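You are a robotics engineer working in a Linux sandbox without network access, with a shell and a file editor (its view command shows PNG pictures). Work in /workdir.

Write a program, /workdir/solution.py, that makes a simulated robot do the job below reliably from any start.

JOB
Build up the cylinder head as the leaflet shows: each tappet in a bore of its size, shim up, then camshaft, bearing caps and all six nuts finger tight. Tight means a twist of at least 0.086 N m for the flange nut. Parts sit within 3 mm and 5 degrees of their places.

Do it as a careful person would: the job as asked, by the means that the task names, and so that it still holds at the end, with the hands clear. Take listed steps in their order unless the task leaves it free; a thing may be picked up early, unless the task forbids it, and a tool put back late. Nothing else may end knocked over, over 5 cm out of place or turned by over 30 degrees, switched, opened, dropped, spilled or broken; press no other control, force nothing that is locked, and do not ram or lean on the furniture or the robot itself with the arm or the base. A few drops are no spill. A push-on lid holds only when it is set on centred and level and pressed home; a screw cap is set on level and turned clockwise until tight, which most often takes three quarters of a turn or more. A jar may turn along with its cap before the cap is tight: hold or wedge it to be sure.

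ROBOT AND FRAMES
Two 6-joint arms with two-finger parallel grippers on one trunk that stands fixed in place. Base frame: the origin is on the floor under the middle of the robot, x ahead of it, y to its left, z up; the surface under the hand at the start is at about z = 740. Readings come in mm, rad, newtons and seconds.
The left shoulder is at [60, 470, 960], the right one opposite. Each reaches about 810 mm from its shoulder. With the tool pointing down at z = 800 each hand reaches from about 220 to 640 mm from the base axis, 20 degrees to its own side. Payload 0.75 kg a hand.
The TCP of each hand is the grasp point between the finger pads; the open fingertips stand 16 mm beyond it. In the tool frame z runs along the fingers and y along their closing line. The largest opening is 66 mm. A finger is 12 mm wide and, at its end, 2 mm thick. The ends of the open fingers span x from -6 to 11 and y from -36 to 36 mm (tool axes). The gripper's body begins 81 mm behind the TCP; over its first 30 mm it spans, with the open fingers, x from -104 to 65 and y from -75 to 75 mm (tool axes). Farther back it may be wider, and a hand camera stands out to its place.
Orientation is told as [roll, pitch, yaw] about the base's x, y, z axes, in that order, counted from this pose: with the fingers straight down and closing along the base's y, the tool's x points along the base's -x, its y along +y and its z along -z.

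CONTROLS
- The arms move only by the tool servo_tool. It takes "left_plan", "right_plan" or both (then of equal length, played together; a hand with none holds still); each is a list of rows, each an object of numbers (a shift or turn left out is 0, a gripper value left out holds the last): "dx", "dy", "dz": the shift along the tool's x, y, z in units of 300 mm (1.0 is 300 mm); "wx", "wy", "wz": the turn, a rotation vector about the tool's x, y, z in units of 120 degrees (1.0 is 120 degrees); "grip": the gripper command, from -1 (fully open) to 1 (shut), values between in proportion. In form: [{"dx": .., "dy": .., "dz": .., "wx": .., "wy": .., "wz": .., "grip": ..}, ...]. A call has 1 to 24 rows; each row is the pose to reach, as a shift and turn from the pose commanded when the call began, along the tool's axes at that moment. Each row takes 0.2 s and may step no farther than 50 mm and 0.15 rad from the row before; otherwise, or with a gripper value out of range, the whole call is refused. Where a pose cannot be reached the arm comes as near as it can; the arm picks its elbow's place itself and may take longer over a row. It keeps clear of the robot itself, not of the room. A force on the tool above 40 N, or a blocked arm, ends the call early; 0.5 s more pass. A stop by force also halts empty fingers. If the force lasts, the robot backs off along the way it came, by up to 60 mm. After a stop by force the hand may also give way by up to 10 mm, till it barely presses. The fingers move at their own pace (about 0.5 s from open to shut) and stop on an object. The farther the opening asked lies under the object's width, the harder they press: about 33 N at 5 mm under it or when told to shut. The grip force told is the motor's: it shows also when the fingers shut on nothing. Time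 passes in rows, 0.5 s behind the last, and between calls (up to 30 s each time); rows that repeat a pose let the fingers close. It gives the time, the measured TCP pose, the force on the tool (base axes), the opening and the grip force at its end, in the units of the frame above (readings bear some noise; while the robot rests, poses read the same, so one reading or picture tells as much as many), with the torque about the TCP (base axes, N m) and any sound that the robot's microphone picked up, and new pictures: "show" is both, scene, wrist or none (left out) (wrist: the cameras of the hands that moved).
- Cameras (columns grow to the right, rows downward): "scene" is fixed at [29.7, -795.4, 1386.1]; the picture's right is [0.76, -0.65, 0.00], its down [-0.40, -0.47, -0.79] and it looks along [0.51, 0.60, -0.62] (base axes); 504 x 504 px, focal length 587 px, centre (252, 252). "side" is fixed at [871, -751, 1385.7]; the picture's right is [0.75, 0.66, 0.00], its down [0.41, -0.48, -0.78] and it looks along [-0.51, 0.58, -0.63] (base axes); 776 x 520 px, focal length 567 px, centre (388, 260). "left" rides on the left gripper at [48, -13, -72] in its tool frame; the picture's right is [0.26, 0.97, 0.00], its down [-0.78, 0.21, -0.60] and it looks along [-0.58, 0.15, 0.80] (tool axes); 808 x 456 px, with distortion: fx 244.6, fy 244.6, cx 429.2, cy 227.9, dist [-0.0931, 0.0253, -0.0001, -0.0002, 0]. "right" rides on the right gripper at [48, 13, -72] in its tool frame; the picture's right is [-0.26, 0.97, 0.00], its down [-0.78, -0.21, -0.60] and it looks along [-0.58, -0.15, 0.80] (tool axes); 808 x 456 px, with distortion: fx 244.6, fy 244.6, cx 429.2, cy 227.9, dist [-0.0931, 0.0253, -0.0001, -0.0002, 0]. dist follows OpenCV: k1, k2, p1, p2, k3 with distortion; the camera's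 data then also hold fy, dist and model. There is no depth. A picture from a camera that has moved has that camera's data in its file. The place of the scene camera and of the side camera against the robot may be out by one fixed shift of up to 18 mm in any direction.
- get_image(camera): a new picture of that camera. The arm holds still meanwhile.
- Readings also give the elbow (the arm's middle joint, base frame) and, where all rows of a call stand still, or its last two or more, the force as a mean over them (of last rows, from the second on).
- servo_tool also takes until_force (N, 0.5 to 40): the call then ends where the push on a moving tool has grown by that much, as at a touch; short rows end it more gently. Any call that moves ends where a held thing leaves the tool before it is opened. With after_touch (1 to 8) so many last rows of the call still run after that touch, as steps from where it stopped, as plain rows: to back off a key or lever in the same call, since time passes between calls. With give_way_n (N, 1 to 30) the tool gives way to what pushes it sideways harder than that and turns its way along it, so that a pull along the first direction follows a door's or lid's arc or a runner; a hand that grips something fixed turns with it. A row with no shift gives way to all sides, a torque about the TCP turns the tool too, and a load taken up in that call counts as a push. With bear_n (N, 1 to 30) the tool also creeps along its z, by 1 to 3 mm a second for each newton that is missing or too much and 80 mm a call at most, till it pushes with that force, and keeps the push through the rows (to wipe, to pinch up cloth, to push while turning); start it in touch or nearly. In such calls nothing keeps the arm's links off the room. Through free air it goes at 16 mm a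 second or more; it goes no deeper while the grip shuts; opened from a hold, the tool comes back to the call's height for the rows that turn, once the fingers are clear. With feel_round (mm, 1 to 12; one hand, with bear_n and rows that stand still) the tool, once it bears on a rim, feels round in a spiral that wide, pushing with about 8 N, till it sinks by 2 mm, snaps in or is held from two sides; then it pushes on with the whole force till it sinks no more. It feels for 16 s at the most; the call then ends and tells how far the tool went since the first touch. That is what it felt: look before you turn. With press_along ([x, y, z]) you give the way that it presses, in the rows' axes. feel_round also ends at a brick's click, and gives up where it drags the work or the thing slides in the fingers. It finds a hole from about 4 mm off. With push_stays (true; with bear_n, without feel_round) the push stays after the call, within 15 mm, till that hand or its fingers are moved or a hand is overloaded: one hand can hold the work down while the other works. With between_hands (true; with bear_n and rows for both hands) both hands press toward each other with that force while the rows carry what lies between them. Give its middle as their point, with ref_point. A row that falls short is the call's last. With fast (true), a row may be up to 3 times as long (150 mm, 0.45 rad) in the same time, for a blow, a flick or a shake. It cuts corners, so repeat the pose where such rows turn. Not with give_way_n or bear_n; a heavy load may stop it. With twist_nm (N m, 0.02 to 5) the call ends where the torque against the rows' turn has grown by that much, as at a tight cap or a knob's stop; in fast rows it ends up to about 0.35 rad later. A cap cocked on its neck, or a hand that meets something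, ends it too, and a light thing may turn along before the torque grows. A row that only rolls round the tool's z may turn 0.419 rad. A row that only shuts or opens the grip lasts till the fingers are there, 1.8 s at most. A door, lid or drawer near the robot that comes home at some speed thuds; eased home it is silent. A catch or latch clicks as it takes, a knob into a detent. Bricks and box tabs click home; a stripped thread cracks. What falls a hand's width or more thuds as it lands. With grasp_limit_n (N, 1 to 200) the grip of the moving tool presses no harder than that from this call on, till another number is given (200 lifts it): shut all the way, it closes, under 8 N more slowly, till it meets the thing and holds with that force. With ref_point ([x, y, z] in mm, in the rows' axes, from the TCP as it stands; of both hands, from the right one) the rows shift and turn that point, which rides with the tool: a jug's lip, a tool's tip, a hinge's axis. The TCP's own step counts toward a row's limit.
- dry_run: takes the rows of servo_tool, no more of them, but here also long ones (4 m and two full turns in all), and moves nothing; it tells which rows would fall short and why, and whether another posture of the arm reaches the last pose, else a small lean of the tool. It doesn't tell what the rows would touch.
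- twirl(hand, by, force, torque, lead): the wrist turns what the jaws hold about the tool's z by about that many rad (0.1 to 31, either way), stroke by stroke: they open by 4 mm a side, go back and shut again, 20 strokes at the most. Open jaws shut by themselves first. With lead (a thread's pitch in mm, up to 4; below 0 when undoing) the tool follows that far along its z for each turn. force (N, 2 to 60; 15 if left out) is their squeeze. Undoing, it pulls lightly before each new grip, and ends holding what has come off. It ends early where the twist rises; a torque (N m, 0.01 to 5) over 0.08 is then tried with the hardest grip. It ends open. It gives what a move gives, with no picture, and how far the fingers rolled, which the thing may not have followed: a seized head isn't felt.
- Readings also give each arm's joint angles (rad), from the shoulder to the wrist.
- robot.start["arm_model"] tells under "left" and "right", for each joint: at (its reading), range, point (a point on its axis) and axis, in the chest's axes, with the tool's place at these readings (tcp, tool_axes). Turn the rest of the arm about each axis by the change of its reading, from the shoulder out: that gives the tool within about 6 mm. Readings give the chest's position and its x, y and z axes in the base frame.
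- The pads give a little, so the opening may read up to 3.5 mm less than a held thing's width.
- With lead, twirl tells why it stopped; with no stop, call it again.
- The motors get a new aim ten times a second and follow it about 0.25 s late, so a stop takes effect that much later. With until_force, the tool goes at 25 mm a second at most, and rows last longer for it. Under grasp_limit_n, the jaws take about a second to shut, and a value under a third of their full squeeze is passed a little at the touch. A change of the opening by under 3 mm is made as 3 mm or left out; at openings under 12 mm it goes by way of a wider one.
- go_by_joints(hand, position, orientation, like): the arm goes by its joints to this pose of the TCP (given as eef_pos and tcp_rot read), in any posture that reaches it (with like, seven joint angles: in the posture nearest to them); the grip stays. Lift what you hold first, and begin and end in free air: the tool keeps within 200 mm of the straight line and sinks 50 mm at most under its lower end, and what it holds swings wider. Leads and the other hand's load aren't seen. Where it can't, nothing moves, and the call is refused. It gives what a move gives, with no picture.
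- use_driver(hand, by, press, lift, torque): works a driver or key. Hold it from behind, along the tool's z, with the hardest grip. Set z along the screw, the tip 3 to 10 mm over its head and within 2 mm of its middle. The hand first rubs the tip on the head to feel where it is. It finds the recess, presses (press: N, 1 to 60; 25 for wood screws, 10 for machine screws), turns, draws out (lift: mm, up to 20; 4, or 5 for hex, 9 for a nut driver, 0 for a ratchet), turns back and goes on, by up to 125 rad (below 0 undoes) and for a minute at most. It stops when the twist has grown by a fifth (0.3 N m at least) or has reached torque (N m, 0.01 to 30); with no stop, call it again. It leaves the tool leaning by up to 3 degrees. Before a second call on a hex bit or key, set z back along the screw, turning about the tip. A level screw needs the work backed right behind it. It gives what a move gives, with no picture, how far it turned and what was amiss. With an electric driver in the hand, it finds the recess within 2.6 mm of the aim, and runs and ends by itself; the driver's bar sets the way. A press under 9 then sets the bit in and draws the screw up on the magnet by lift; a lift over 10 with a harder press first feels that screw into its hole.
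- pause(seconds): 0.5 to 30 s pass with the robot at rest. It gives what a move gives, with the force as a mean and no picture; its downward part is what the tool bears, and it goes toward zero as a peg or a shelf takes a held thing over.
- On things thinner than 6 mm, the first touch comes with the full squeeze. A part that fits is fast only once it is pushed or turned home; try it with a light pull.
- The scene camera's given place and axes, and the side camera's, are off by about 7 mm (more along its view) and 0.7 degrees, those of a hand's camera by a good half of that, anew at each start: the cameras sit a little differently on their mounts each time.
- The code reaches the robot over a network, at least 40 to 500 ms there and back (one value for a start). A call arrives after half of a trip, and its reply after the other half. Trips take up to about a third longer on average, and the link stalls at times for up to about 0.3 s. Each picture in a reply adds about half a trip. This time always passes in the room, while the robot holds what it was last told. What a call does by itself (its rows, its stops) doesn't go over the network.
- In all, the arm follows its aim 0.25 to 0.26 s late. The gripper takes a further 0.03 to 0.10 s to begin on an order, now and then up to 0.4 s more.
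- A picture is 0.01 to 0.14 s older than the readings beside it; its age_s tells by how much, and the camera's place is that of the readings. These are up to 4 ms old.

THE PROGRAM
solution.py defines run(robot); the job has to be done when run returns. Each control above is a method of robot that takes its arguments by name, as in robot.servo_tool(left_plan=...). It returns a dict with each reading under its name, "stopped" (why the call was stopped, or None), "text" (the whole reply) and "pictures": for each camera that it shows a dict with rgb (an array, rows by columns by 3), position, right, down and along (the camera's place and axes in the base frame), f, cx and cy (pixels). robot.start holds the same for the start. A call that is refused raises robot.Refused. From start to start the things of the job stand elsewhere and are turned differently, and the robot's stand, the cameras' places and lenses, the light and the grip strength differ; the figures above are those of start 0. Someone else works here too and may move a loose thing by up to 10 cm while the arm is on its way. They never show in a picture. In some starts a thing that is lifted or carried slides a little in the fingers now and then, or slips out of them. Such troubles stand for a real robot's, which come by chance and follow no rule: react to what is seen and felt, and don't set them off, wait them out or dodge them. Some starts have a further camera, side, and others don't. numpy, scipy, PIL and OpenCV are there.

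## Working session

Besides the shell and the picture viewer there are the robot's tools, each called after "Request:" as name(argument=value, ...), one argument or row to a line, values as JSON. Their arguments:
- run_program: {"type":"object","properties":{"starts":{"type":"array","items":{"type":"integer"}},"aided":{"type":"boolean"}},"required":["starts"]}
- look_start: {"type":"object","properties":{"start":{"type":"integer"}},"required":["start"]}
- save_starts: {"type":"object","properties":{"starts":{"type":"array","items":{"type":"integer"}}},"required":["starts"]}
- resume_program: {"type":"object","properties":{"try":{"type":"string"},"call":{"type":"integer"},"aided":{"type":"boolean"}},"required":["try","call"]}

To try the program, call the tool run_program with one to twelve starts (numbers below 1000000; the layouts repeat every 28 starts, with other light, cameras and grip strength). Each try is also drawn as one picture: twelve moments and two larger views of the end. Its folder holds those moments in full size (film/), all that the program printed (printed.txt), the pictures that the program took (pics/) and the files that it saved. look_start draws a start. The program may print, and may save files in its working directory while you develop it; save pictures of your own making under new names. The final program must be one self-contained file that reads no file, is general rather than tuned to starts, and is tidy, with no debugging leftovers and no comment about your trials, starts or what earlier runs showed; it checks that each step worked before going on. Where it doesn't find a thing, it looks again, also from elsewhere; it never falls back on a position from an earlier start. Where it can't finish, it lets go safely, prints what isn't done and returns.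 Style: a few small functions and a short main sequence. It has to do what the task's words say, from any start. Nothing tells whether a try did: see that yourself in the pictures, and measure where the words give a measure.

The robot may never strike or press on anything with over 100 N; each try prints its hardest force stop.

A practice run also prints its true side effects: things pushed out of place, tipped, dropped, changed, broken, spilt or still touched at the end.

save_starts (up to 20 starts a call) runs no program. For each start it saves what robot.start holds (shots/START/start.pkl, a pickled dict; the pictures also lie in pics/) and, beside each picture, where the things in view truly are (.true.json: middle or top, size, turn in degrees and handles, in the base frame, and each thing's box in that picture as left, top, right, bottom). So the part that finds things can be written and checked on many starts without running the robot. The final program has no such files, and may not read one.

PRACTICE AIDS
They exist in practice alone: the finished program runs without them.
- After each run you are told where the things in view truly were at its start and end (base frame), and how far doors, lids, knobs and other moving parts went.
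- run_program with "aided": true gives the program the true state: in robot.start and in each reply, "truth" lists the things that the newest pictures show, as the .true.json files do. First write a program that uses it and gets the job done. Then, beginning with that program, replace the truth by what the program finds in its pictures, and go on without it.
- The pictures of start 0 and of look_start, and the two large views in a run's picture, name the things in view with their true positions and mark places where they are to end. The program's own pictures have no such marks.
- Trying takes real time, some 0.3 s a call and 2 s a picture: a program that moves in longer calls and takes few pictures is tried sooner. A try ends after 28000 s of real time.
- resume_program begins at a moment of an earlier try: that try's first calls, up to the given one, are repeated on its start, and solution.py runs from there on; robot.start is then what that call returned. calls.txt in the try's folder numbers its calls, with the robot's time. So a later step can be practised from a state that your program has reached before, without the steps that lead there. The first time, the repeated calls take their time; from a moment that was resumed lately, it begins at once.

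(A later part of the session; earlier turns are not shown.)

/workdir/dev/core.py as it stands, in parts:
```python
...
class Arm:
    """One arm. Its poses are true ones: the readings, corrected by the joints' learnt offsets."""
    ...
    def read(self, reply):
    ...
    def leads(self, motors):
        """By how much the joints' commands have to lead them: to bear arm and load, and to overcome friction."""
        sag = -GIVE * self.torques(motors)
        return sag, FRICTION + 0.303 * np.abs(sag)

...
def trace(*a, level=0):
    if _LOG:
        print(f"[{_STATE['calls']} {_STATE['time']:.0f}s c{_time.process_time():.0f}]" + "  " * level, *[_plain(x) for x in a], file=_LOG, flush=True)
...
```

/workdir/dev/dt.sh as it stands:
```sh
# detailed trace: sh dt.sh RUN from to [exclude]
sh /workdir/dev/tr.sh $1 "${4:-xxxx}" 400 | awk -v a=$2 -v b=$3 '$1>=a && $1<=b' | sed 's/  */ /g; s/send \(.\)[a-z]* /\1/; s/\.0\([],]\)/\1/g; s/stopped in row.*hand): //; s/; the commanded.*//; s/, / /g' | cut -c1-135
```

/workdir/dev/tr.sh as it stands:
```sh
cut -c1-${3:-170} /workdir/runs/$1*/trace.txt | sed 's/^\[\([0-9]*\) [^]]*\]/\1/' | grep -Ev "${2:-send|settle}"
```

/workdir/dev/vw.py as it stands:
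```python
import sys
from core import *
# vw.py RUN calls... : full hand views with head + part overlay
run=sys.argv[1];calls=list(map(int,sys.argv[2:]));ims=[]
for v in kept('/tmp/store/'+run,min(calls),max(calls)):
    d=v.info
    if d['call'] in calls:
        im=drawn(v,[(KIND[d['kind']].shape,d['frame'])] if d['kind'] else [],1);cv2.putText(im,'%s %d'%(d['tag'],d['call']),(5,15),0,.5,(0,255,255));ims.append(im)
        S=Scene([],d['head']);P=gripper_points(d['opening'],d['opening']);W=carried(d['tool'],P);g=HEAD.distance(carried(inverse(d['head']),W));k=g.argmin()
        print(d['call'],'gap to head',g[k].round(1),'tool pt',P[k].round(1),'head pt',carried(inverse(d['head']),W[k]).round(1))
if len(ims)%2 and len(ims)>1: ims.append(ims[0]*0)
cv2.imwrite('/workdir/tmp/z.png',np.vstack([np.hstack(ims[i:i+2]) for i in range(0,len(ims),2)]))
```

```bash
cd /workdir && sh dev/dt.sh 036_start72 765 830 "head|cross" | sed 's/TRUE//; s/yaw.*tilt/t/; s/ w 12.2//' | cut -c1-100 | awk 'NR<46'; dev/py vw.py 036_start72 845 873
```

```text
765 locate (76 0.9) [0 -0 0.3 -0.4 -0.1 0.1]
765 grasp error [0.1 -0.7 -0.1 1.4 -0.4 -0.6]  [423 -466 750] t 0 off [-1. -2.7 0. ]
766 r3 at [428.5 -466.9 763.1] e [-6 -22 9 3 -0 -1] q [5 545 1872 27 912 -192] F [3.3 -0.5 -0.3] 
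766 shut 12.2 13
767 r6 at [430.6 -466.1 797.4] e [-3 -50 -1 3 -2 -4] q [8 470 1854 28 1007 -194] F [-1.3 -0.3 -4.4] 
768 in hand (75 0.57) [-0.4 1.7 0.4 -1.2 -0.1 0.3] lean 1.01  [424 -465 784] t 0 off [ 0.1 -2.3 0.4]
768 STOP seat [528.2 -205.1 867.9] lean 0.0 0 hand 10.74 10.0
769 r2 at [432.1 -465.1 820] e [-2 -44 -7 1 3 -4] q [10 424 1837 30 1069 -197] F [-0.7 -0.8 -4.1] 
770 r20 at [525.6 -208.3 917.4] e [-0 -11 -7 -1 0 8] q [440 563 1232 216 1201 2281] F [-9.7 -3.8 -1.
771 in hand (64 0.5) [-0.4 2.4 0.4 -1 -0.1 -0.1] lean 0.53  [527 -199 904] t 2 off [ 1.1 -3. 0.1]
772 r5 at [525.3 -209.8 900.4] e [-5 -11 11 5 -9 -5] q [435 573 1275 227 1146 2263] F [2.5 1.4 3.1] 
773 in hand (83 0.64) [-0.8 1.4 1 -1 -0.1 0.1] lean 1.07  [527 -201 887] t 2 off [ 0.7 -2.5 -0.3]
773 centre [0.6 1.2 5.1]
774 r2 at [524.4 -209.2 896.5] e [0 -11 10 -3 -6 3] q [439 580 1275 221 1145 2273] F [1.2 -0.7 2.2] 
774 centre [-0.4 1.6 1.3]
775 r2 at [525.3 -210.2 893.4] e [-3 -11 8 -3 -3 5] q [439 585 1276 216 1140 2278] F [1.3 1.1 2.8] 
775 centre [0.5 0.5 -1.9]
776 r2 at [526.4 -208.3 899.4] e [-2 -27 -1 3 -5 -2] q [443 585 1255 207 1160 2288] F [-6.1 -3.2 -2.
776 centre [1.6 2.3 4]
777 r2 at [525.9 -210.2 899.2] e [-3 -28 10 3 -3 -2] q [442 586 1253 202 1169 2296] F [0.4 0.8 0.2] 
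777 centre [1.1 0.2 3.8]
778 in hand (86 0.64) [-0.5 1.2 0 -1 -0.3 0.1] lean 0.5  [527 -202 886] t 1 off [ 1.3 -2.3 -0.5]
778 centre [0.9 0.5 3.9]
779 r2 at [525.1 -209.8 895.2] e [1 -12 11 -1 -6 -2] q [445 593 1253 198 1168 2286] F [1 -0.1 2.5] 
779 centre [-0.1 0.8 -0.1]
780 r2 at [527.5 -210.2 899.9] e [-0 -27 1 1 -8 5] q [440 593 1239 202 1180 2274] F [-6.9 -3.1 -2.4]
780 centre [2.3 0.5 4.5]
781 r2 at [525.9 -209.1 899.7] e [2 -28 8 -0 0 8] q [442 593 1239 208 1184 2273] F [0.9 -0.5 0.1] 
781 centre [0.6 1.7 4.4]
782 r2 at [526.2 -209.7 899.7] e [-3 -28 12 -3 -7 4] q [441 593 1239 206 1184 2276] F [-0.1 0.7 -0.2
782 centre [0.9 1.1 4.4]
783 r2 at [526.5 -210.8 899.5] e [-0 -27 12 3 -7 1] q [441 592 1240 199 1183 2278] F [3.5 1.7 1.4] 
783 lower [1.2 -0.1 12.5] strain 0.0
784 r2 at [525.6 -208.1 899.8] e [1 -28 16 -2 -10 3] q [444 593 1239 207 1183 2279] F [4 1.8 1.8] 
784 lower [0.4 2.7 12.9] strain 0.0
785 r2 at [526.3 -209 899.7] e [-5 -26 13 2 -7 -3] q [444 592 1241 200 1180 2278] F [5.1 2.1 2.7] 
785 lower [1.1 1.7 12.7] strain 0.0
786 r2 at [526.2 -208.9 899.7] e [-4 -27 13 -1 -5 4] q [443 591 1242 205 1178 2278] F [2.2 1.3 -0.1]
786 lower [1 1.9 12.8] strain 0.0
787 r2 at [526 -209.6 899.2] e [-4 -29 14 -3 -7 -4] q [442 592 1241 204 1181 2278] F [4.7 2.8 1] 
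787 lower [0.8 1.2 12.2] strain 0.0
788 r2 at [526 -209.5 899] e [-4 -28 15 -4 -8 -2] q [442 593 1241 204 1181 2278] F [4.4 3 2] 
788 lower [0.8 1.3 12] strain 0.0
789 r2 at [526 -209.5 899] e [-4 -28 15 -4 -9 -2] q [442 593 1241 204 1181 2278] F [4.7 2.7 2.5] 
789 lower [0.8 1.3 12] strain 0.0
845 gap to head 8.6 tool pt [-1.5  6.1 16.8] head pt [-95.5  18.1  69.5]
873 gap to head 2.0 tool pt [ 3.2  6.1 16.8] head pt [-93.9  17.7  61.8]
```

View /workdir/tmp/z.png

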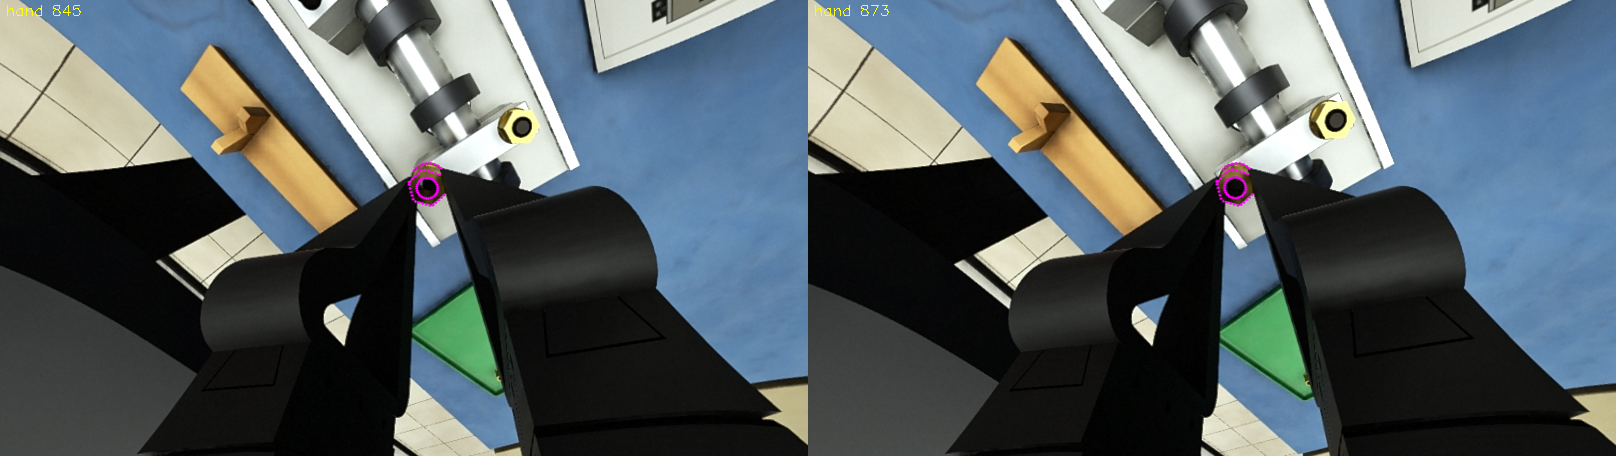

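```bash
cd /workdir && cat > dev/dr.py <<'E'
from core import *
import re,sys,glob
A=Arm.__new__(Arm);A.weight=0;A.shoulder=np.zeros(3)
J=[int(c) for c in sys.argv[2]]
for f in sorted(glob.glob('/workdir/runs/%s*/trace.txt'%sys.argv[1])):
  for side in('right',):
    R=[];last=None
    for m in re.finditer(r'\[(\d+) [^\]]*\] +send %s (\d+) at \[(.*?)\] e \[(.*?)\] q \[(.*?)\]'%side,open(f).read()):
        e,q=(np.array(m[i].split(),float) for i in(4,5))
        if int(m[2])==2 and last is not None:
            s,fr=A.leads(q/1000);d=q-last;R.append(np.r_[int(m[1]),np.where((abs(d)>2)&(abs(d)<40),e-1000*(s+np.sign(d)*fr),np.nan),np.sign(d)])
        last=q
    R=np.array(R)
    for j in J:
        o=[]
        for k in range(0,1400,100):
            r=R[(R[:,0]//100==k//100)&np.isfinite(R[:,j])]
            o.append('/'.join('%d'%np.median(r[r[:,6+j]==s,j]).round() if (r[:,6+j]==s).sum()>0 else '' for s in(-1,1)))
        print(f[-12:-10],j,' '.join(o))
E
dev/py dr.py 036 3;  dev/py dr.py 036_start72 12456; grep -c . runs/036_start72/calls.txt; grep '!! reach' runs/036*/trace.txt | cut -c1-60 | head -5
```

```text
56 3 3/-10 16/-9 4/-8 3/-8 0/-5 -2/-13 1/-5 3/-4 2/-4 0/-15 9/-6 / / /
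57 3 / 2/-12 / 2/-4 3/-6 2/-8 0/-5 3/-5 2/-5 3/-4 2/-5 /-2 1/-5 1/-4
58 3 / 1/-12 12/-4 3/-6 / / / / / / / / / /
60 3 / /-3 /-3 -2/-8 1/-11 2/-7 7/-6 8/-3 1/-6 1/-3 5/-10 / / /
65 3 4/-3 / / / / / / / / / / / / /
67 3 10/-2 17/-5 13/-1 5/-13 5/-4 5/-6 3/-8 5/-7 -1/-15 15/-6 3/-12 3/-3 6/-6 /
68 3 1/-6 / 6/-3 8/-12 9/ 3/-9 6/-3 27/0 3/-5 /1 10/-7 31/-3 10/-19 /
70 3 8/-2 9/-2 6/-3 8/-9 22/0 -1/-8 4/2 20/-2 4/-3 3/-11 -3/-20 2/-19 / /
72 3 8/-9 /-8 1/-4 3/-3 6/-5 10/-1 27/6 11/3 13/3 24/10 17/7 32/6 / /
74 3 / 14/ 3/-8 11/-10 10/-7 8/-7 4/-15 1/-3 8/3 3/-3 13/-12 /-8 / /
79 3 18/-5 5/-1 3/-16 2/-13 -2/-8 2/-12 -1/-9 0/-4 -4/-18 -4/-13 -4/-24 -4/-14 6/-2 /
81 3 / 9/-12 3/0 5/-9 4/-9 0/-12 11/-15 2/ 6/ 13/ 4/ / / /
72 1 / 1/-2 1/-2 1/-2 0/-4 1/-4 -3/-4 3/-3 -1/-2 1/-2 /-1 /4 / /
72 2 /-1 /3 /-1 /-3 /-1 26/-4 26/-8 /-6 -6/-2 /-10 -10/-6 -6/0 / /
72 4 /-4 4/ 2/-5 2/-6 1/-3 2/-5 3/-3 2/-5 3/-4 2/-4 0/-7 -1/-12 / /
72 5 3/-9 2/ 2/-2 0/-3 3/-14 3/-3 -1/-9 1/-8 1/-4 0/-6 -2/-6 3/1 / /
72 6 2/-3 /-4 2/-5 4/-6 4/-2 2/-3 5/-4 5/-2 4/-3 5/0 5/-2 6/-1 / /
1188
```

```bash
cd /workdir; wc -l src/*; cat src/4_arm.py
```

```text
   99 src/1_geometry.py
  289 src/2_shapes.py
  190 src/3_vision.py
  312 src/4_arm.py
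  103 src/5_parts.py
  210 src/6_plan.py
  475 src/7_job.py
 1678 total

# ---------------------------------------------------------------- arms

UPPER_ARM, FOREARM, HAND = np.array([59.55, 0.0, 300.0]), 300.0, 199.8
EASY_REACH, FULL_REACH = 585.0, 600.0
JOINT_AXES = (Z, Y, Y, Z, Y, Z)
LOWEST = np.array([-2.9, -1.7, 0.42, -2.9, 0.25, -2.9])
HIGHEST = np.array([2.9, 1.21, 3.0, 2.9, 2.1, 2.9])
ARM_WEIGHTS, SHOULDER_LIFTS = np.array([8.5, 8.0, 3.9]), 12.2
GIVE, FRICTION = np.array([[0, 3.46, 1.75, 13, 6, 0], [2.7, 13.3, 6.7, 2.5, 3.2, 4]]) / 1000
OFFSET_SPREAD = np.array([1.5, 0.6, 0.8, 3.0, 1.5, 2.5]) * DEG


def links(shoulder, angles):
    """The frames of the six joints, and last that of the tool."""
    frames = [shift(shoulder)]
    for angle, axis, arm in zip(angles, JOINT_AXES, (0, 0, UPPER_ARM, 0, FOREARM * Z, 0)):
        frames.append(frames[-1] @ shift(arm) @ turn(angle * axis))
    return frames[1:] + [frames[-1] @ shift(HAND * Z)]


def joint_rates(shoulder, angles, point):
    """How the tool turns and how its point shifts with each joint."""
    frames = links(shoulder, angles)
    axes = np.array([frame[:3, :3] @ axis for frame, axis in zip(frames, JOINT_AXES)])
    return np.c_[axes, np.cross(axes, [point - frame[:3, 3] for frame in frames[:6]])].T


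def joint_angles(shoulder, tool):
    """The joint angles for one tool pose or many; the elbow comes out straight where it is out of reach."""
    wrist = tool[..., :3, 3] - HAND * tool[..., :3, 2] - shoulder
    upper, crank = length(UPPER_ARM), np.arctan2(UPPER_ARM[0], UPPER_ARM[2])
    bend = np.arccos(np.clip((length(wrist) ** 2 - upper ** 2 - FOREARM ** 2) / (2 * upper * FOREARM), -1, 1))
    waist = np.arctan2(wrist[..., 1], wrist[..., 0])
    lift = (np.arctan2(length(wrist[..., :2]), wrist[..., 2])
            - np.arctan2(FOREARM * np.sin(bend), upper + FOREARM * np.cos(bend)) - crank)
    forearm = Rotation.from_euler("ZY", np.stack([waist, lift + bend + crank], -1))
    rest = forearm.inv().as_matrix() @ tool[..., :3, :3]
    return np.stack([waist, lift, bend + crank, np.arctan2(rest[..., 1, 2], rest[..., 0, 2]), lean(rest),
                     np.arctan2(rest[..., 2, 1], -rest[..., 2, 0])], -1)


def camera_pose(picture):
    axes = np.transpose([picture["right"], picture["down"], picture["along"]])
    return pose(Rotation.from_matrix(axes).as_matrix(), picture["position"])


class Arm:
    """One arm. Its poses are true ones: the readings, corrected by the joints' learnt offsets."""

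    def __init__(self, robot, side):
        self.robot, self.side = robot, side
        self.way = 1 if side == "left" else -1
        self.shoulder = np.array([60.0, 470.0 * self.way, 960.0])
        self.offsets, self.weight = np.zeros(6), 0.0
        self.load = self.hold = self.grasp = None
        self.parking = shift([330, 430 * self.way, 1030]) @ pointing(0, 20 * DEG)
        self.read(robot.start)
        self.command, self.astray = self.reading, False
        self.mount = inverse(self.reading) @ camera_pose(robot.start["pictures"][side])

    def read(self, reply):
        rotation = Rotation.from_euler("xyz", reply[self.side + "_tcp_rot"]).as_matrix()
        self.reading = pose(rotation, reply[self.side + "_eef_pos"]) @ DOWN
        self.motors = joint_angles(self.shoulder, self.reading)
        self.opening = reply[self.side + "_grip_width"]
        self.reply = reply
        if self.load:
            self.load.frame = self.tool @ inverse(self.grasp)

    @property
    def tool(self):
        return links(self.shoulder, self.motors + self.offsets)[-1]

    def motors_for(self, tool):
        return joint_angles(self.shoulder, tool) - self.offsets

    def room(self, tool):
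        """How far the joints stay from their limits in this pose; below zero it is out of reach."""
        motors = self.motors_for(tool)
        return np.minimum(motors - LOWEST, HIGHEST - motors).min(-1)

    def drawn_in(self, tool, reach=FULL_REACH):
        """The pose, brought as much nearer to the shoulder as the wrist needs to be within that reach."""
        wrist = tool[:3, 3] - HAND * tool[:3, 2] - self.shoulder
        excess = length(wrist[:2]) - np.sqrt(reach ** 2 - wrist[2] ** 2)
        return shift(-max(excess, 0) * unit(wrist * [1, 1, 0])) @ tool

    def torques(self, motors):
        """The N m that the weights at elbow, wrist and hand put on the joints."""
        frames, torques = links(self.shoulder, motors), np.zeros(6)
        for index, weight in zip((2, 4, 6), ARM_WEIGHTS + [0, 0, self.weight]):
            torques[:index] -= weight * joint_rates(self.shoulder, motors, frames[index][:3, 3])[5, :index] / 1000
        return torques

    def leads(self, motors):
        """By how much the joints' commands have to lead them: to bear arm and load, and to overcome friction."""
        sag = -GIVE * self.torques(motors)
        return sag, FRICTION + 0.303 * np.abs(sag)

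    def spared(self, path):
        """The path as the arm can go it: where the shoulder is too weak to rise, the elbow lifts the hand outward."""
        result = [self.motors]
        for motors in path:
            if motors[1] < result[-1][1] and self.torques(motors)[1] > SHOULDER_LIFTS:
                *_, wrist, tool = links(self.shoulder, motors)
                forearm = (wrist - links(self.shoulder, [motors[0], *result[-1][1:]])[2])[:3, 3]
                outward = np.sqrt(FOREARM ** 2 - forearm[2] ** 2) - length(forearm[:2])
                motors = joint_angles(self.shoulder, shift(outward * unit(forearm * [1, 1, 0])) @ tool)
            result.append(motors)
        return np.array(result[1:])

    def send(self, commands, openings=None):
        """Plays a row for each commanded pose, and more rows where a step is too long."""
        plan, last = [], self.command
        for command, opening in zip(commands, openings or itertools.repeat(None)):
            step = to_six(inverse(last) @ command)
            count = 1 + int(max(length(step[:3]) / 0.145, length(step[3:]) / 48))
            plan += [(last @ from_six(step * (index + 1) / count), opening) for index in range(count)]
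            last = command
        while plan:
            rows = []
            for frame, opening in plan[:24]:
                step = to_six(inverse(self.command) @ frame) / np.repeat([120 * DEG, 300], 3)
                rows.append(dict(zip(("wx", "wy", "wz", "dx", "dy", "dz"), step.tolist())))
                if opening is not None:
                    rows[-1]["grip"] = float(np.clip(1 - opening / 33, -1, 1))
            self.read(self.robot.servo_tool(**{self.side + "_plan": rows}))
            self.command, plan = frame, plan[24:]
            trace("send", self.side, len(rows), "at", self.tool[:3, 3].round(1), "e", ((joint_angles(self.shoulder, self.command) - self.motors) * 1000).round(), "q", (self.motors * 1000).round(), "w", self.opening, "F", self.reply[self.side + "_wrist_force"], self.reply["stopped"] or "", level=2) #D
            if self.reply["stopped"]:
                self.command, self.astray = self.reading, True
                raise Trouble(self.reply["stopped"])

    def follow(self, path, openings=None):
        """Runs through motor angles; each command leads its joint by what gravity and friction take."""
        if np.any(path < LOWEST - 0.4) or np.any(path > HIGHEST + 0.4):
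            raise Trouble("the way is out of reach")
        path = np.clip(self.spared(path), LOWEST - 0.08, HIGHEST + [0.08, 0, 0.08, 0.08, 0.08, 0.08])
        commands, way = [], 0
        for motors, step in zip(path, np.diff([self.motors, *path], axis=0)):
            way = np.clip(step / 0.001, -1, 1) if step.any() else way
            sag, friction = self.leads(motors)
            commands.append(links(self.shoulder, motors + sag + way * friction)[-1])
        self.send(commands, openings)

    def arc(self, start, end):
        """The motor angles on the way from one pose to another when all joints turn evenly."""
        start, end = self.motors_for(start), self.motors_for(end)
        count = 1 + int(max(np.abs(end - start) / [0.07, 0.02 if self.weight else 0.07, 0.1, 0.12, 0.12, 0.13]))
        return np.linspace(start, end, count + 1)[1:]

    def line(self, start, end, pace):
        """The motor angles on the straight way from one pose to another, so many mm apart."""
        step = to_six(inverse(start) @ end)
        count = 1 + int(max(length(step[3:]), 200 * length(step[:3])) / pace)
        parts = np.linspace(0, 1, count + 1)[1:]
        return self.motors_for(np.array([self.drawn_in(start @ from_six(step * part)) for part in parts]))

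    def swing(self, tool):
        self.follow(self.arc(self.tool, tool))

    def slide(self, tool, pace=6.0):
        self.follow(self.line(self.tool, tool, pace))

    def jump(self, tool):
        """Goes to a pose by the robot's own means, after which the commanded pose is known."""
        motors, = self.spared([self.motors_for(tool)])
        target = links(self.shoulder, motors + self.leads(motors)[0])[-1]
        angles = Rotation.from_matrix((target @ DOWN)[:3, :3]).as_euler("xyz")
        like = np.insert(motors * np.where([1, 0, 0, 1, 0, 1], -self.way, 1), 2, 0)
        try:
            self.read(self.robot.go_by_joints(hand=self.side, position=target[:3, 3].tolist(),
                                              orientation=angles.tolist(), like=like.tolist()))
        except self.robot.Refused as refusal:
            raise Trouble(refusal) from None
        self.astray = bool(self.reply["stopped"])
        self.command = self.reading if self.astray else target

    def grip(self, opening, rows=1):
        self.send([self.command] * rows, [opening] * rows)

    def let_go(self, opening):
        """Stops pressing and bearing, then opens the fingers."""
        self.load, self.weight = None, 0.0
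        self.follow(np.array([self.motors] * 4), [None, None, opening, opening])

    @property
    def strain(self):
        """By how much the joints trail their commands beyond what gravity and friction explain."""
        sag, friction = self.leads(self.motors)
        lag = joint_angles(self.shoulder, self.command) - self.motors - sag
        return lag - np.clip(lag, -friction, friction)

    def miss(self, tool, point):
        """How the tool has to turn, and how a point of it has to shift, to get to this pose."""
        return np.r_[to_six(tool @ inverse(self.tool))[:3], carried(tool, point) - carried(self.tool, point)]

    def nudge(self, miss, point):
        """Makes up a small miss; the turn counts for little, so that the sticky shoulder never has to rise."""
        weights = np.repeat([40, 1], 3)
        rates = weights[:, None] * joint_rates(self.shoulder, self.motors + self.offsets, carried(self.tool, point))
        for _ in range(2):
            step = np.linalg.solve(rates.T @ rates + 35 ** 2 * np.eye(6), rates.T @ (weights * miss))
            rates[:, 1] *= step[1] > 0
        sag, friction = self.leads(self.motors)
        friction += np.maximum(self.strain * np.sign(step), 0) / [2, 1, 2, 2, 2, 2]
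        self.send([links(self.shoulder, self.motors + step + sag + np.clip(step / 0.0005, -1, 1) * friction)[-1]] * 2)

    def centre(self, tool, point, within):
        """Brings a point of the tool to where it lies in this pose, or over it."""
        for _ in range(5):
            miss = self.miss(tool, point)
            trace("centre", -miss[3:], level=1) #D
            if length(miss[3:5]) < within and miss[5] < 1.5:
                break
            self.nudge(np.r_[np.clip(miss[:5], -9, 9), np.clip(miss[5], -2, 5)], point)

    def lower(self, tool, point, guided=0.0):
        """Lowers the tool to this pose or till it rests on something; it doesn't steer once a guide has taken over."""
        for _ in range(15 + int(guided)):
            miss = self.miss(tool, point)
            trace("lower", -miss[3:], "strain", self.strain[1] * 1000, level=1) #D
            height, inside = -miss[5], guided + miss[5] > min(3.5, 0.45 * guided)
            if height < 0.8 or self.strain[1] > 0.013 + 0.0015 * self.weight:
                break
            step = min(height, 2 if guided and not inside else 5)
            self.nudge(np.r_[np.clip(miss[:5], -2, 2) * (not inside), -step], point)

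    def stroke(self, nut, hold, start, end):
        """The motor angles while the hand turns clockwise about a nut, from one angle to another."""
        angles = np.linspace(start, end, 2 + int(abs(end - start) / 0.135))[1:]
        return self.motors_for(np.array([nut @ turn(-angle * Z) @ hold for angle in angles]))

    def ratchet(self, nut, hold, feeling):
        """Opens, goes back, shuts and turns a nut by a sixth; when feeling, tells whether it stayed put."""
        back = [*self.stroke(nut, hold, SIXTH, SIXTH)] * 2 + [*self.stroke(nut, hold, SIXTH, 0)]
        ahead = back[-1:] * 2 + ([] if feeling else [*self.stroke(nut, hold, 0, SIXTH)])
        self.follow(np.array(back + ahead), [None, 24] + [None] * (len(back) - 1) + [0] + [None] * len(ahead))
        narrowest = self.opening
        for start in np.arange(3 * feeling) * SIXTH / 3:
            self.follow(self.stroke(nut, hold, start, start + SIXTH / 3))
            narrowest = min(narrowest, self.opening)
            trace("fine", self.opening, self.reply[self.side + "_moment"], level=1) #D
            if self.opening > narrowest + 0.7:
                return True
        return False

    def bearing(self, point):
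        return np.arctan2(*(point - self.shoulder)[1::-1])

    def vantage(self, target, distance, tilt=25 * DEG, swerve=0.0, spin=0.0):
        """A pose that shows the target from that far, or from as near as the arm reaches."""
        for lower in np.arange(0, 1, 0.05):
            tool = pointing(self.bearing(target) + swerve, tilt - lower) @ turn(spin * Z)
            tool = shift(target - carried(tool, self.mount[:3, 3] + distance * unit(Z - 0.3 * X))) @ tool
            tool = self.drawn_in(tool, EASY_REACH)
            if self.room(tool) > 0.05:
                return tool
        raise Trouble("no place to look from")

    def view(self):
        picture = self.robot.get_image(camera=self.side)["pictures"][self.side]
        return View(picture, self.tool @ self.mount, [(finger_shape(self.opening), self.tool)])

    def find_mount(self):
        """Learns how the camera sits on the hand from the outlines of the fingers."""
        sights = []
        for opening in (30, 66):
            self.grip(opening, 2)
            view = self.view()
            view.camera, view.blinds = self.mount, []
            sights.append((view, finger_shape(self.opening)))
        match = best(fit(sights, shift(offset), [0.01, 0.01, 0.01, 4, 4, 4], (16, 8, 4, 2, 2))
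                     for offset in 4 * np.r_[np.eye(3), -np.eye(3)])
        trace("mount", self.side, to_six(match.frame), match[:2]) #D
        self.mount = inverse(match.frame) @ self.mount


class Gauge:
    """Finds the head's place and the offsets of both arms' joints from all sights of the head."""

    def __init__(self, arms, head):
        self.arms, self.head, self.sights = arms, head, []

    def add(self, arm, seen):
        self.sights.append((arm, arm.motors, inverse(arm.tool) @ seen))
        for _ in range(3 if len(self.sights) < 12 else 1):
            self.refine()

    def refine(self):
        stiffness = 1 / np.r_[OFFSET_SPREAD, OFFSET_SPREAD, 1, 300, 300, 3] ** 2
        matrix = np.diag(stiffness)
        pull = -stiffness * np.r_[self.arms[0].offsets, self.arms[1].offsets, 0, 0, 0, self.head[2, 3] - DECK]
        for arm, motors, seen in self.sights:
            tool = links(arm.shoulder, motors + arm.offsets)[-1]
            point, error = tool[:3, 3], self.head @ inverse(tool @ seen)
            miss = np.r_[to_six(error)[:3], carried(error, point) - point]
            rates, first = np.zeros((6, 16)), 6 * self.arms.index(arm)
            rates[:, first:first + 6] = joint_rates(arm.shoulder, motors + arm.offsets, point)
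            rates[:, 12] = -np.r_[Z, np.cross(Z, point - self.head[:3, 3])]
            rates[3:, 13:] = -np.eye(3)
            weights = 1 / (np.repeat([0.15 * DEG, 0.5], 3) * max(1, length(seen[:3, 3]) / 150)) ** 2
            if len(self.sights) > 8:
                weights /= 1 + miss ** 2 @ weights / 30
            matrix += rates.T * weights @ rates
            pull += rates.T * weights @ miss
        step = np.linalg.solve(matrix, pull)
        for arm, change in zip(self.arms, (step[:6], step[6:12])):
            arm.offsets = arm.offsets + change
        self.head = upright(self.head[:3, 3] + step[13:], heading(self.head) + step[12])
```

```bash
cd /workdir; cat src/6_plan.py
```

```text
# ---------------------------------------------------------------- planning

class Stop(namedtuple("Stop", "frame cost guided short tips", defaults=(0, 0, 0, False))):
    """A pose to let a part go in.

    guided: how far it has by then gone into its seat; short: how far over it the hand may begin to run out of room;
    tips: whether it will tip from there into another pose.
    """


Route = namedtuple("Route", "cost arm hold stops")


class Scene:
    """What is known of the bench, and which ways of moving a part it leaves free."""

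    def __init__(self, arms, head):
        self.arms, self.head, self.cradle = arms, head, None
        self.parts, self.first_places, self.bare_spots, self.snags = [], [], [], []

    def things(self, without=None):
        leaflet = self.head @ shift([0, -200, BENCH - DECK]) @ turn(32 * DEG * X)
        fixtures = [(HEAD, self.head), (BEAM, np.eye(4)), (LEAFLET, leaflet)]
        fixtures += [(CRADLE, self.cradle)] * (self.cradle is not None)
        return fixtures + [(part.kind.shape, part.frame) for part in self.parts if part is not without]

    def add(self, part, untouched):
        """Notes a part; where it stood untouched is a place to put one down, and the camshaft shows its cradle's."""
        self.parts.append(part)
        if untouched:
            self.first_places.append((part.kind, part.frame))
            if part.kind is CAMSHAFT and abs(part.frame[2, 3] - PLATE - 28) < 7:
                self.cradle = upright([*part.frame[:2, 3], PLATE], heading(part.frame))

    def missing(self, kind):
        return sum(seat.kind is kind for seat in SEATS) - sum(part.kind is kind for part in self.parts)

    def clearance(self, tools, points, without, enough):
        """For each pose, how near these points of the tool come to anything; the hand's body gets a margin."""
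        spots = carried(tools, points).reshape(-1, 3)
        margins = np.tile(np.clip(-points[:, 2] / 8 - 4, 0, 12), len(tools))
        gaps = np.minimum(spots[:, 2] - BENCH + 1 - margins, enough)
        for shape, frame in self.things(without):
            corners, near = carried(frame, shape.skin), np.arange(len(spots))
            for axis in (2, 1, 0):
                low, high, values = corners[:, axis].min(), corners[:, axis].max(), spots[near, axis]
                near = near[(values > low - enough - 12) & (values < high + enough + 12)]
            if len(near):
                distances = shape.distance(carried(inverse(frame), spots[near]))
                gaps[near] = np.minimum(gaps[near], distances - margins[near])
        return gaps.reshape(len(tools), -1).min(1)

    def leeway(self, arm, path):
        """How near the hand and its load come to anything on the way through these motor angles."""
        points = gripper_points(arm.opening, arm.opening)
        if arm.load:
            points = np.r_[points, carried(inverse(arm.grasp), arm.load.kind.shape.skin)]
        tools = np.array([links(arm.shoulder, motors + arm.offsets)[-1] for motors in path])
        return self.clearance(tools, points, arm.load, 20).min()

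    def widest(self, tool, width, part, most=16):
        """How far the fingers may open round a part."""
        return next((opening for opening in np.minimum(width + np.arange(most, 7, -4), 66)
                     if self.clearance(tool[None], gripper_points(width, opening), part, 3)[0] > 1.5), width + 5)

    def effort(self, arm, tools, width, part, rise=40):
        """What it costs the arm to hold something that wide in each pose; a further move would cost 1."""
        room = np.minimum(arm.room(tools), arm.room(raised(tools, rise)))
        steep = np.maximum(np.pi - lean(tools) - 50 * DEG, 0)
        strain = part.fallen * (np.pi - lean(tools)) ** 2 / 2
        if part.kind is CAMSHAFT:
            strain = 3 * np.maximum(arm.motors_for(tools)[:, 1] - 0.8, 0)
        for snag in self.snags:
            alike = (tools[:, :3, 1:3] * snag[:3, 1:3]).sum(1) ** 2 > 0.9
            strain += 0.4 * (length((tools[:, :3, 3] - snag[:3, 3]) / [20, 20, 70]) < 1) * alike[:, 0] * alike.sum(1)
        ease, fits = np.zeros(len(tools)), (room > 0) & (steep < 25 * DEG)
        if fits.any():
            gap = self.clearance(tools[fits], gripper_points(width, width + 5), part, 2.8)
            ease[fits] = np.minimum(room[fits] / 0.15, (gap - 0.3) / 2.5)
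        return np.where(ease > 0, 3 * (1 - ease) ** 2 + np.maximum(0.6 - room, 0) / 3 + steep + strain, np.inf)

    def efforts(self, arm, part, hold, stops):
        """The effort of a hold on the part at each of these stops, for each of the part's spins."""
        frames = np.array([raised(stop.frame, stop.short) for stop in stops])
        tools = frames[:, None] @ part.kind.spins @ hold.tool
        skews, costs = np.abs(tools[..., 2, 1]) * part.fallen, np.full(tools.shape[:2], np.inf)
        level = skews < [[0.6 if stop.frame is part.frame else 0.02] for stop in stops]
        if level.any():
            costs[level] = self.effort(arm, tools[level], hold.width, part) + skews[level]
        return costs

    def jammed(self, part, seat):
        """Whether a tappet or cap that is not down has at least entered its guide."""
        offset = carried(inverse(self.head @ seat.frame), part.frame[:3, 3])
        return part.kind not in (CAMSHAFT, NUT) and length(offset[:2]) < 3 and offset[2] < part.kind.entry - 2

    def bedded(self, part):
        """Whether this is the camshaft and it lies in its saddles, however it is rolled."""
        offset = carried(inverse(self.head), part.frame[:3, 3]) - SADDLE_TOP * Z
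        return part.kind is CAMSHAFT and bool(np.all(np.abs(offset) < [2.5, 5, 9]))

    def heaves(self, arm, part, hold, stops):
        """What it costs that the shoulder would have to rise with the camshaft on the way to each stop."""
        if part.kind is not CAMSHAFT or self.bedded(part):
            return np.zeros(len(stops))
        lifts = arm.motors_for(np.array([part.frame] + [stop.frame for stop in stops]) @ hold.tool)[:, 1]
        return 60 * np.maximum(lifts[0] - lifts[1:], 0)

    def goals(self, seat, cramped):
        """The stops at which a part may be let go at its seat; where it is cramped, also rolled or leaning."""
        frame, guided = raised(self.head @ seat.frame, seat.kind.aim), seat.kind.entry - seat.kind.aim
        ways = [(np.eye(4), 0, 0), (np.eye(4), 0.4, 2.5)]
        if seat.kind is NUT:
            ways = [(spin, 0, 0) for spin in spins(36)[:6]]
        elif seat.kind is CAMSHAFT and cramped:
            ways += [(turn(roll * DEG * X), 0.8 + 1.5 * bool(roll) + abs(roll) / 25, 5) for roll in range(-180, 180, 10)]
        elif seat.kind is not CAP and cramped:
            ways += [(upright(3 * Z, way * DEG) @ turn(tilt * DEG * Y), 0.6 + tilt ** 2 / 50, 1)
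                     for tilt in (3, 6, 9) for way in range(30, 151, 30)]
        return [Stop(frame @ way, cost, guided - way[2, 3], short) for way, cost, short in ways]

    def free_spots(self, part):
        """Where there is room to put a small part down, the nearest first."""
        spots = [frame[:3, 3] for kind, frame in self.first_places if kind is part.kind]
        if part.kind is not CAP:
            spots += [carried(self.head, [along, side, 0]) for along in (-126, -46, 46, 126) for side in (-33, 33)]
        if part.kind in (CAP, NUT) and self.cradle is not None:
            spots += [carried(self.cradle, along * X) for along in (-46, -23, 0)]
        others = [other.middle for other in self.parts if other is not part and not other.seat]
        return sorted((spot for spot in spots if all(length(spot - other) > 40 for other in others)),
                      key=lambda spot: length(spot - part.middle))

    def relays(self, part):
        """Poses in which a part can be put down, to be taken again in another way."""
        if part.kind is CAMSHAFT:
            return [frame for kind, frame in self.first_places if kind is CAMSHAFT]
        yaws = np.radians(range(0, 360 // len(part.kind.spins), 10))
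        return [upright(spot, yaw) for spot in self.free_spots(part) for yaw in yaws]

    def rightings(self, part):
        """The stops at which a fallen part stands again or tips onto its foot, and those on the way there."""
        shape = part.kind.shape
        ways = [(raised(turn(20 * DEG * axis), half / 3), 0) for axis, half in zip((Y, X), shape.high)]
        ways += [(lying.frame, np.inf) for lying in part.kind.rests[2:]]
        return [Stop(upright(spot, yaw * DEG) @ shift(carried(way, shape.middle) * [-1, -1, 0]) @ way, cost, tips=not cost)
                for spot in (self.bare_spots + self.free_spots(part))[:2] for yaw in range(0, 360, 20) for way, cost in ways]

    def dumps(self, arm):
        """The stops at which a hand can put down a small part, however it holds it."""
        stops = []
        for spot, tilt in itertools.product(self.bare_spots + self.free_spots(arm.load), (0, 25 * DEG)):
            frame = pointing(arm.bearing(spot), tilt) @ inverse(arm.hold.tool)
            skin = carried(frame, arm.load.kind.shape.skin)
            stops += [Stop(shift(spot - [*skin.mean(0)[:2], skin[:, 2].min() - height]) @ frame, 8 + height, tips=True)
                      for height in (0, 4)]
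        return stops * (arm.load.kind is not CAMSHAFT)

    def route(self, part, stops):
        """The cheapest way over these stops: its cost, its first arm and hold, and what it costs from each stop on."""
        takes = list(itertools.product(self.arms, part.kind.rolls if part.fallen else part.kind.holds))
        efforts = np.array([self.efforts(arm, part, hold, [Stop(part.frame), *stops]).min(1) for arm, hold in takes])
        costs = finals = np.array([stop.cost for stop in stops], float)
        for _ in range(5):
            totals = efforts + (efforts[:, 1:] + costs).min(1, keepdims=True) + [[hold.cost + 1] for _, hold in takes]
            costs = np.where(finals < np.inf, finals, totals[:, 1:].min(0))
        stops = [stop._replace(cost=cost) for stop, cost in zip(stops, costs)]
        firsts = [effort[0] + hold.cost + 1 + (effort[1:] + costs + self.heaves(arm, part, hold, stops)).min()
                  for effort, (arm, hold) in zip(efforts, takes)]
        return Route(min(firsts), *takes[np.argmin(firsts)], stops)

    def plan(self, part, seat, thorough=False):
        """The route straight to the seat if that is easy, or else the best by way of relays."""
        route = self.route(part, self.rightings(part) if part.fallen else self.goals(seat, False))
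        if not part.fallen and (thorough or route.cost > 2.2):
            relays = [Stop(frame, np.inf) for frame in self.relays(part) if thorough or part.kind is not CAMSHAFT]
            route = self.route(part, self.goals(seat, True) + relays)
        trace("PLAN", part.kind.name, part.frame[:3, 3], route.arm.side, float(route.cost), "tilt", tilt_of(route.hold), "FALLEN" * part.fallen) #D
        return route

    def choose_stop(self, arm, part, hold, stops):
        """Of these stops and their spins, the best for an arm that holds the part so."""
        costs = self.efforts(arm, part, hold, stops) + [[stop.cost] for stop in stops]
        costs += self.heaves(arm, part, hold, stops)[:, None]
        if costs.min() == np.inf:
            raise Trouble(f"no room for the hand with the {part.kind.name}")
        index, spin = np.unravel_index(costs.argmin(), costs.shape)
        return stops[index]._replace(frame=stops[index].frame @ part.kind.spins[spin])

    def plan_touch(self, part):
        """The arm, and its pose with the shut fingers just over the high side of a part."""
        top = carried(part.frame, part.kind.shape.high[2] * Z + 7 * unit(part.frame[2, :3] * [1, 1, 0]))
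        tools = np.concatenate([shift(top) @ spins(36) @ hold.tool for hold in pinches(0, 0)])
        costs = np.array([self.effort(arm, tools, 0, part) - lean(tools) for arm in self.arms])
        if costs.min() == np.inf:
            raise Trouble(f"the {part.kind.name} is out of reach")
        return self.arms[costs.min(1).argmin()], tools[costs.min(0).argmin()]

    def plan_strokes(self, nut):
        """The arm, the hold and the azimuth at which a clockwise sixth of a turn begins."""
        choices, frames = [], shift((self.head @ nut.seat.frame)[:3, 3]) @ spins(72)
        for arm, hold in itertools.product(self.arms, pinches(18, 3.2, SIXTH / 2, step=2.5)):
            efforts = [self.effort(arm, raised(frames @ hold.tool, height), hold.width, nut, 0) for height in (0, NUT.aim)]
            costs = hold.cost + np.max([np.roll(efforts, back, 1) for back in range(13)], axis=(0, 1))
            choices.append((costs.min(), arm, hold, costs.argmin() * 5 * DEG))
        cost, *choice = min(choices, key=lambda choice: choice[0])
        trace("strokes cost", float(cost)) #D
        if cost == np.inf:
            raise Trouble("no room to turn the nut")
        return choice
```

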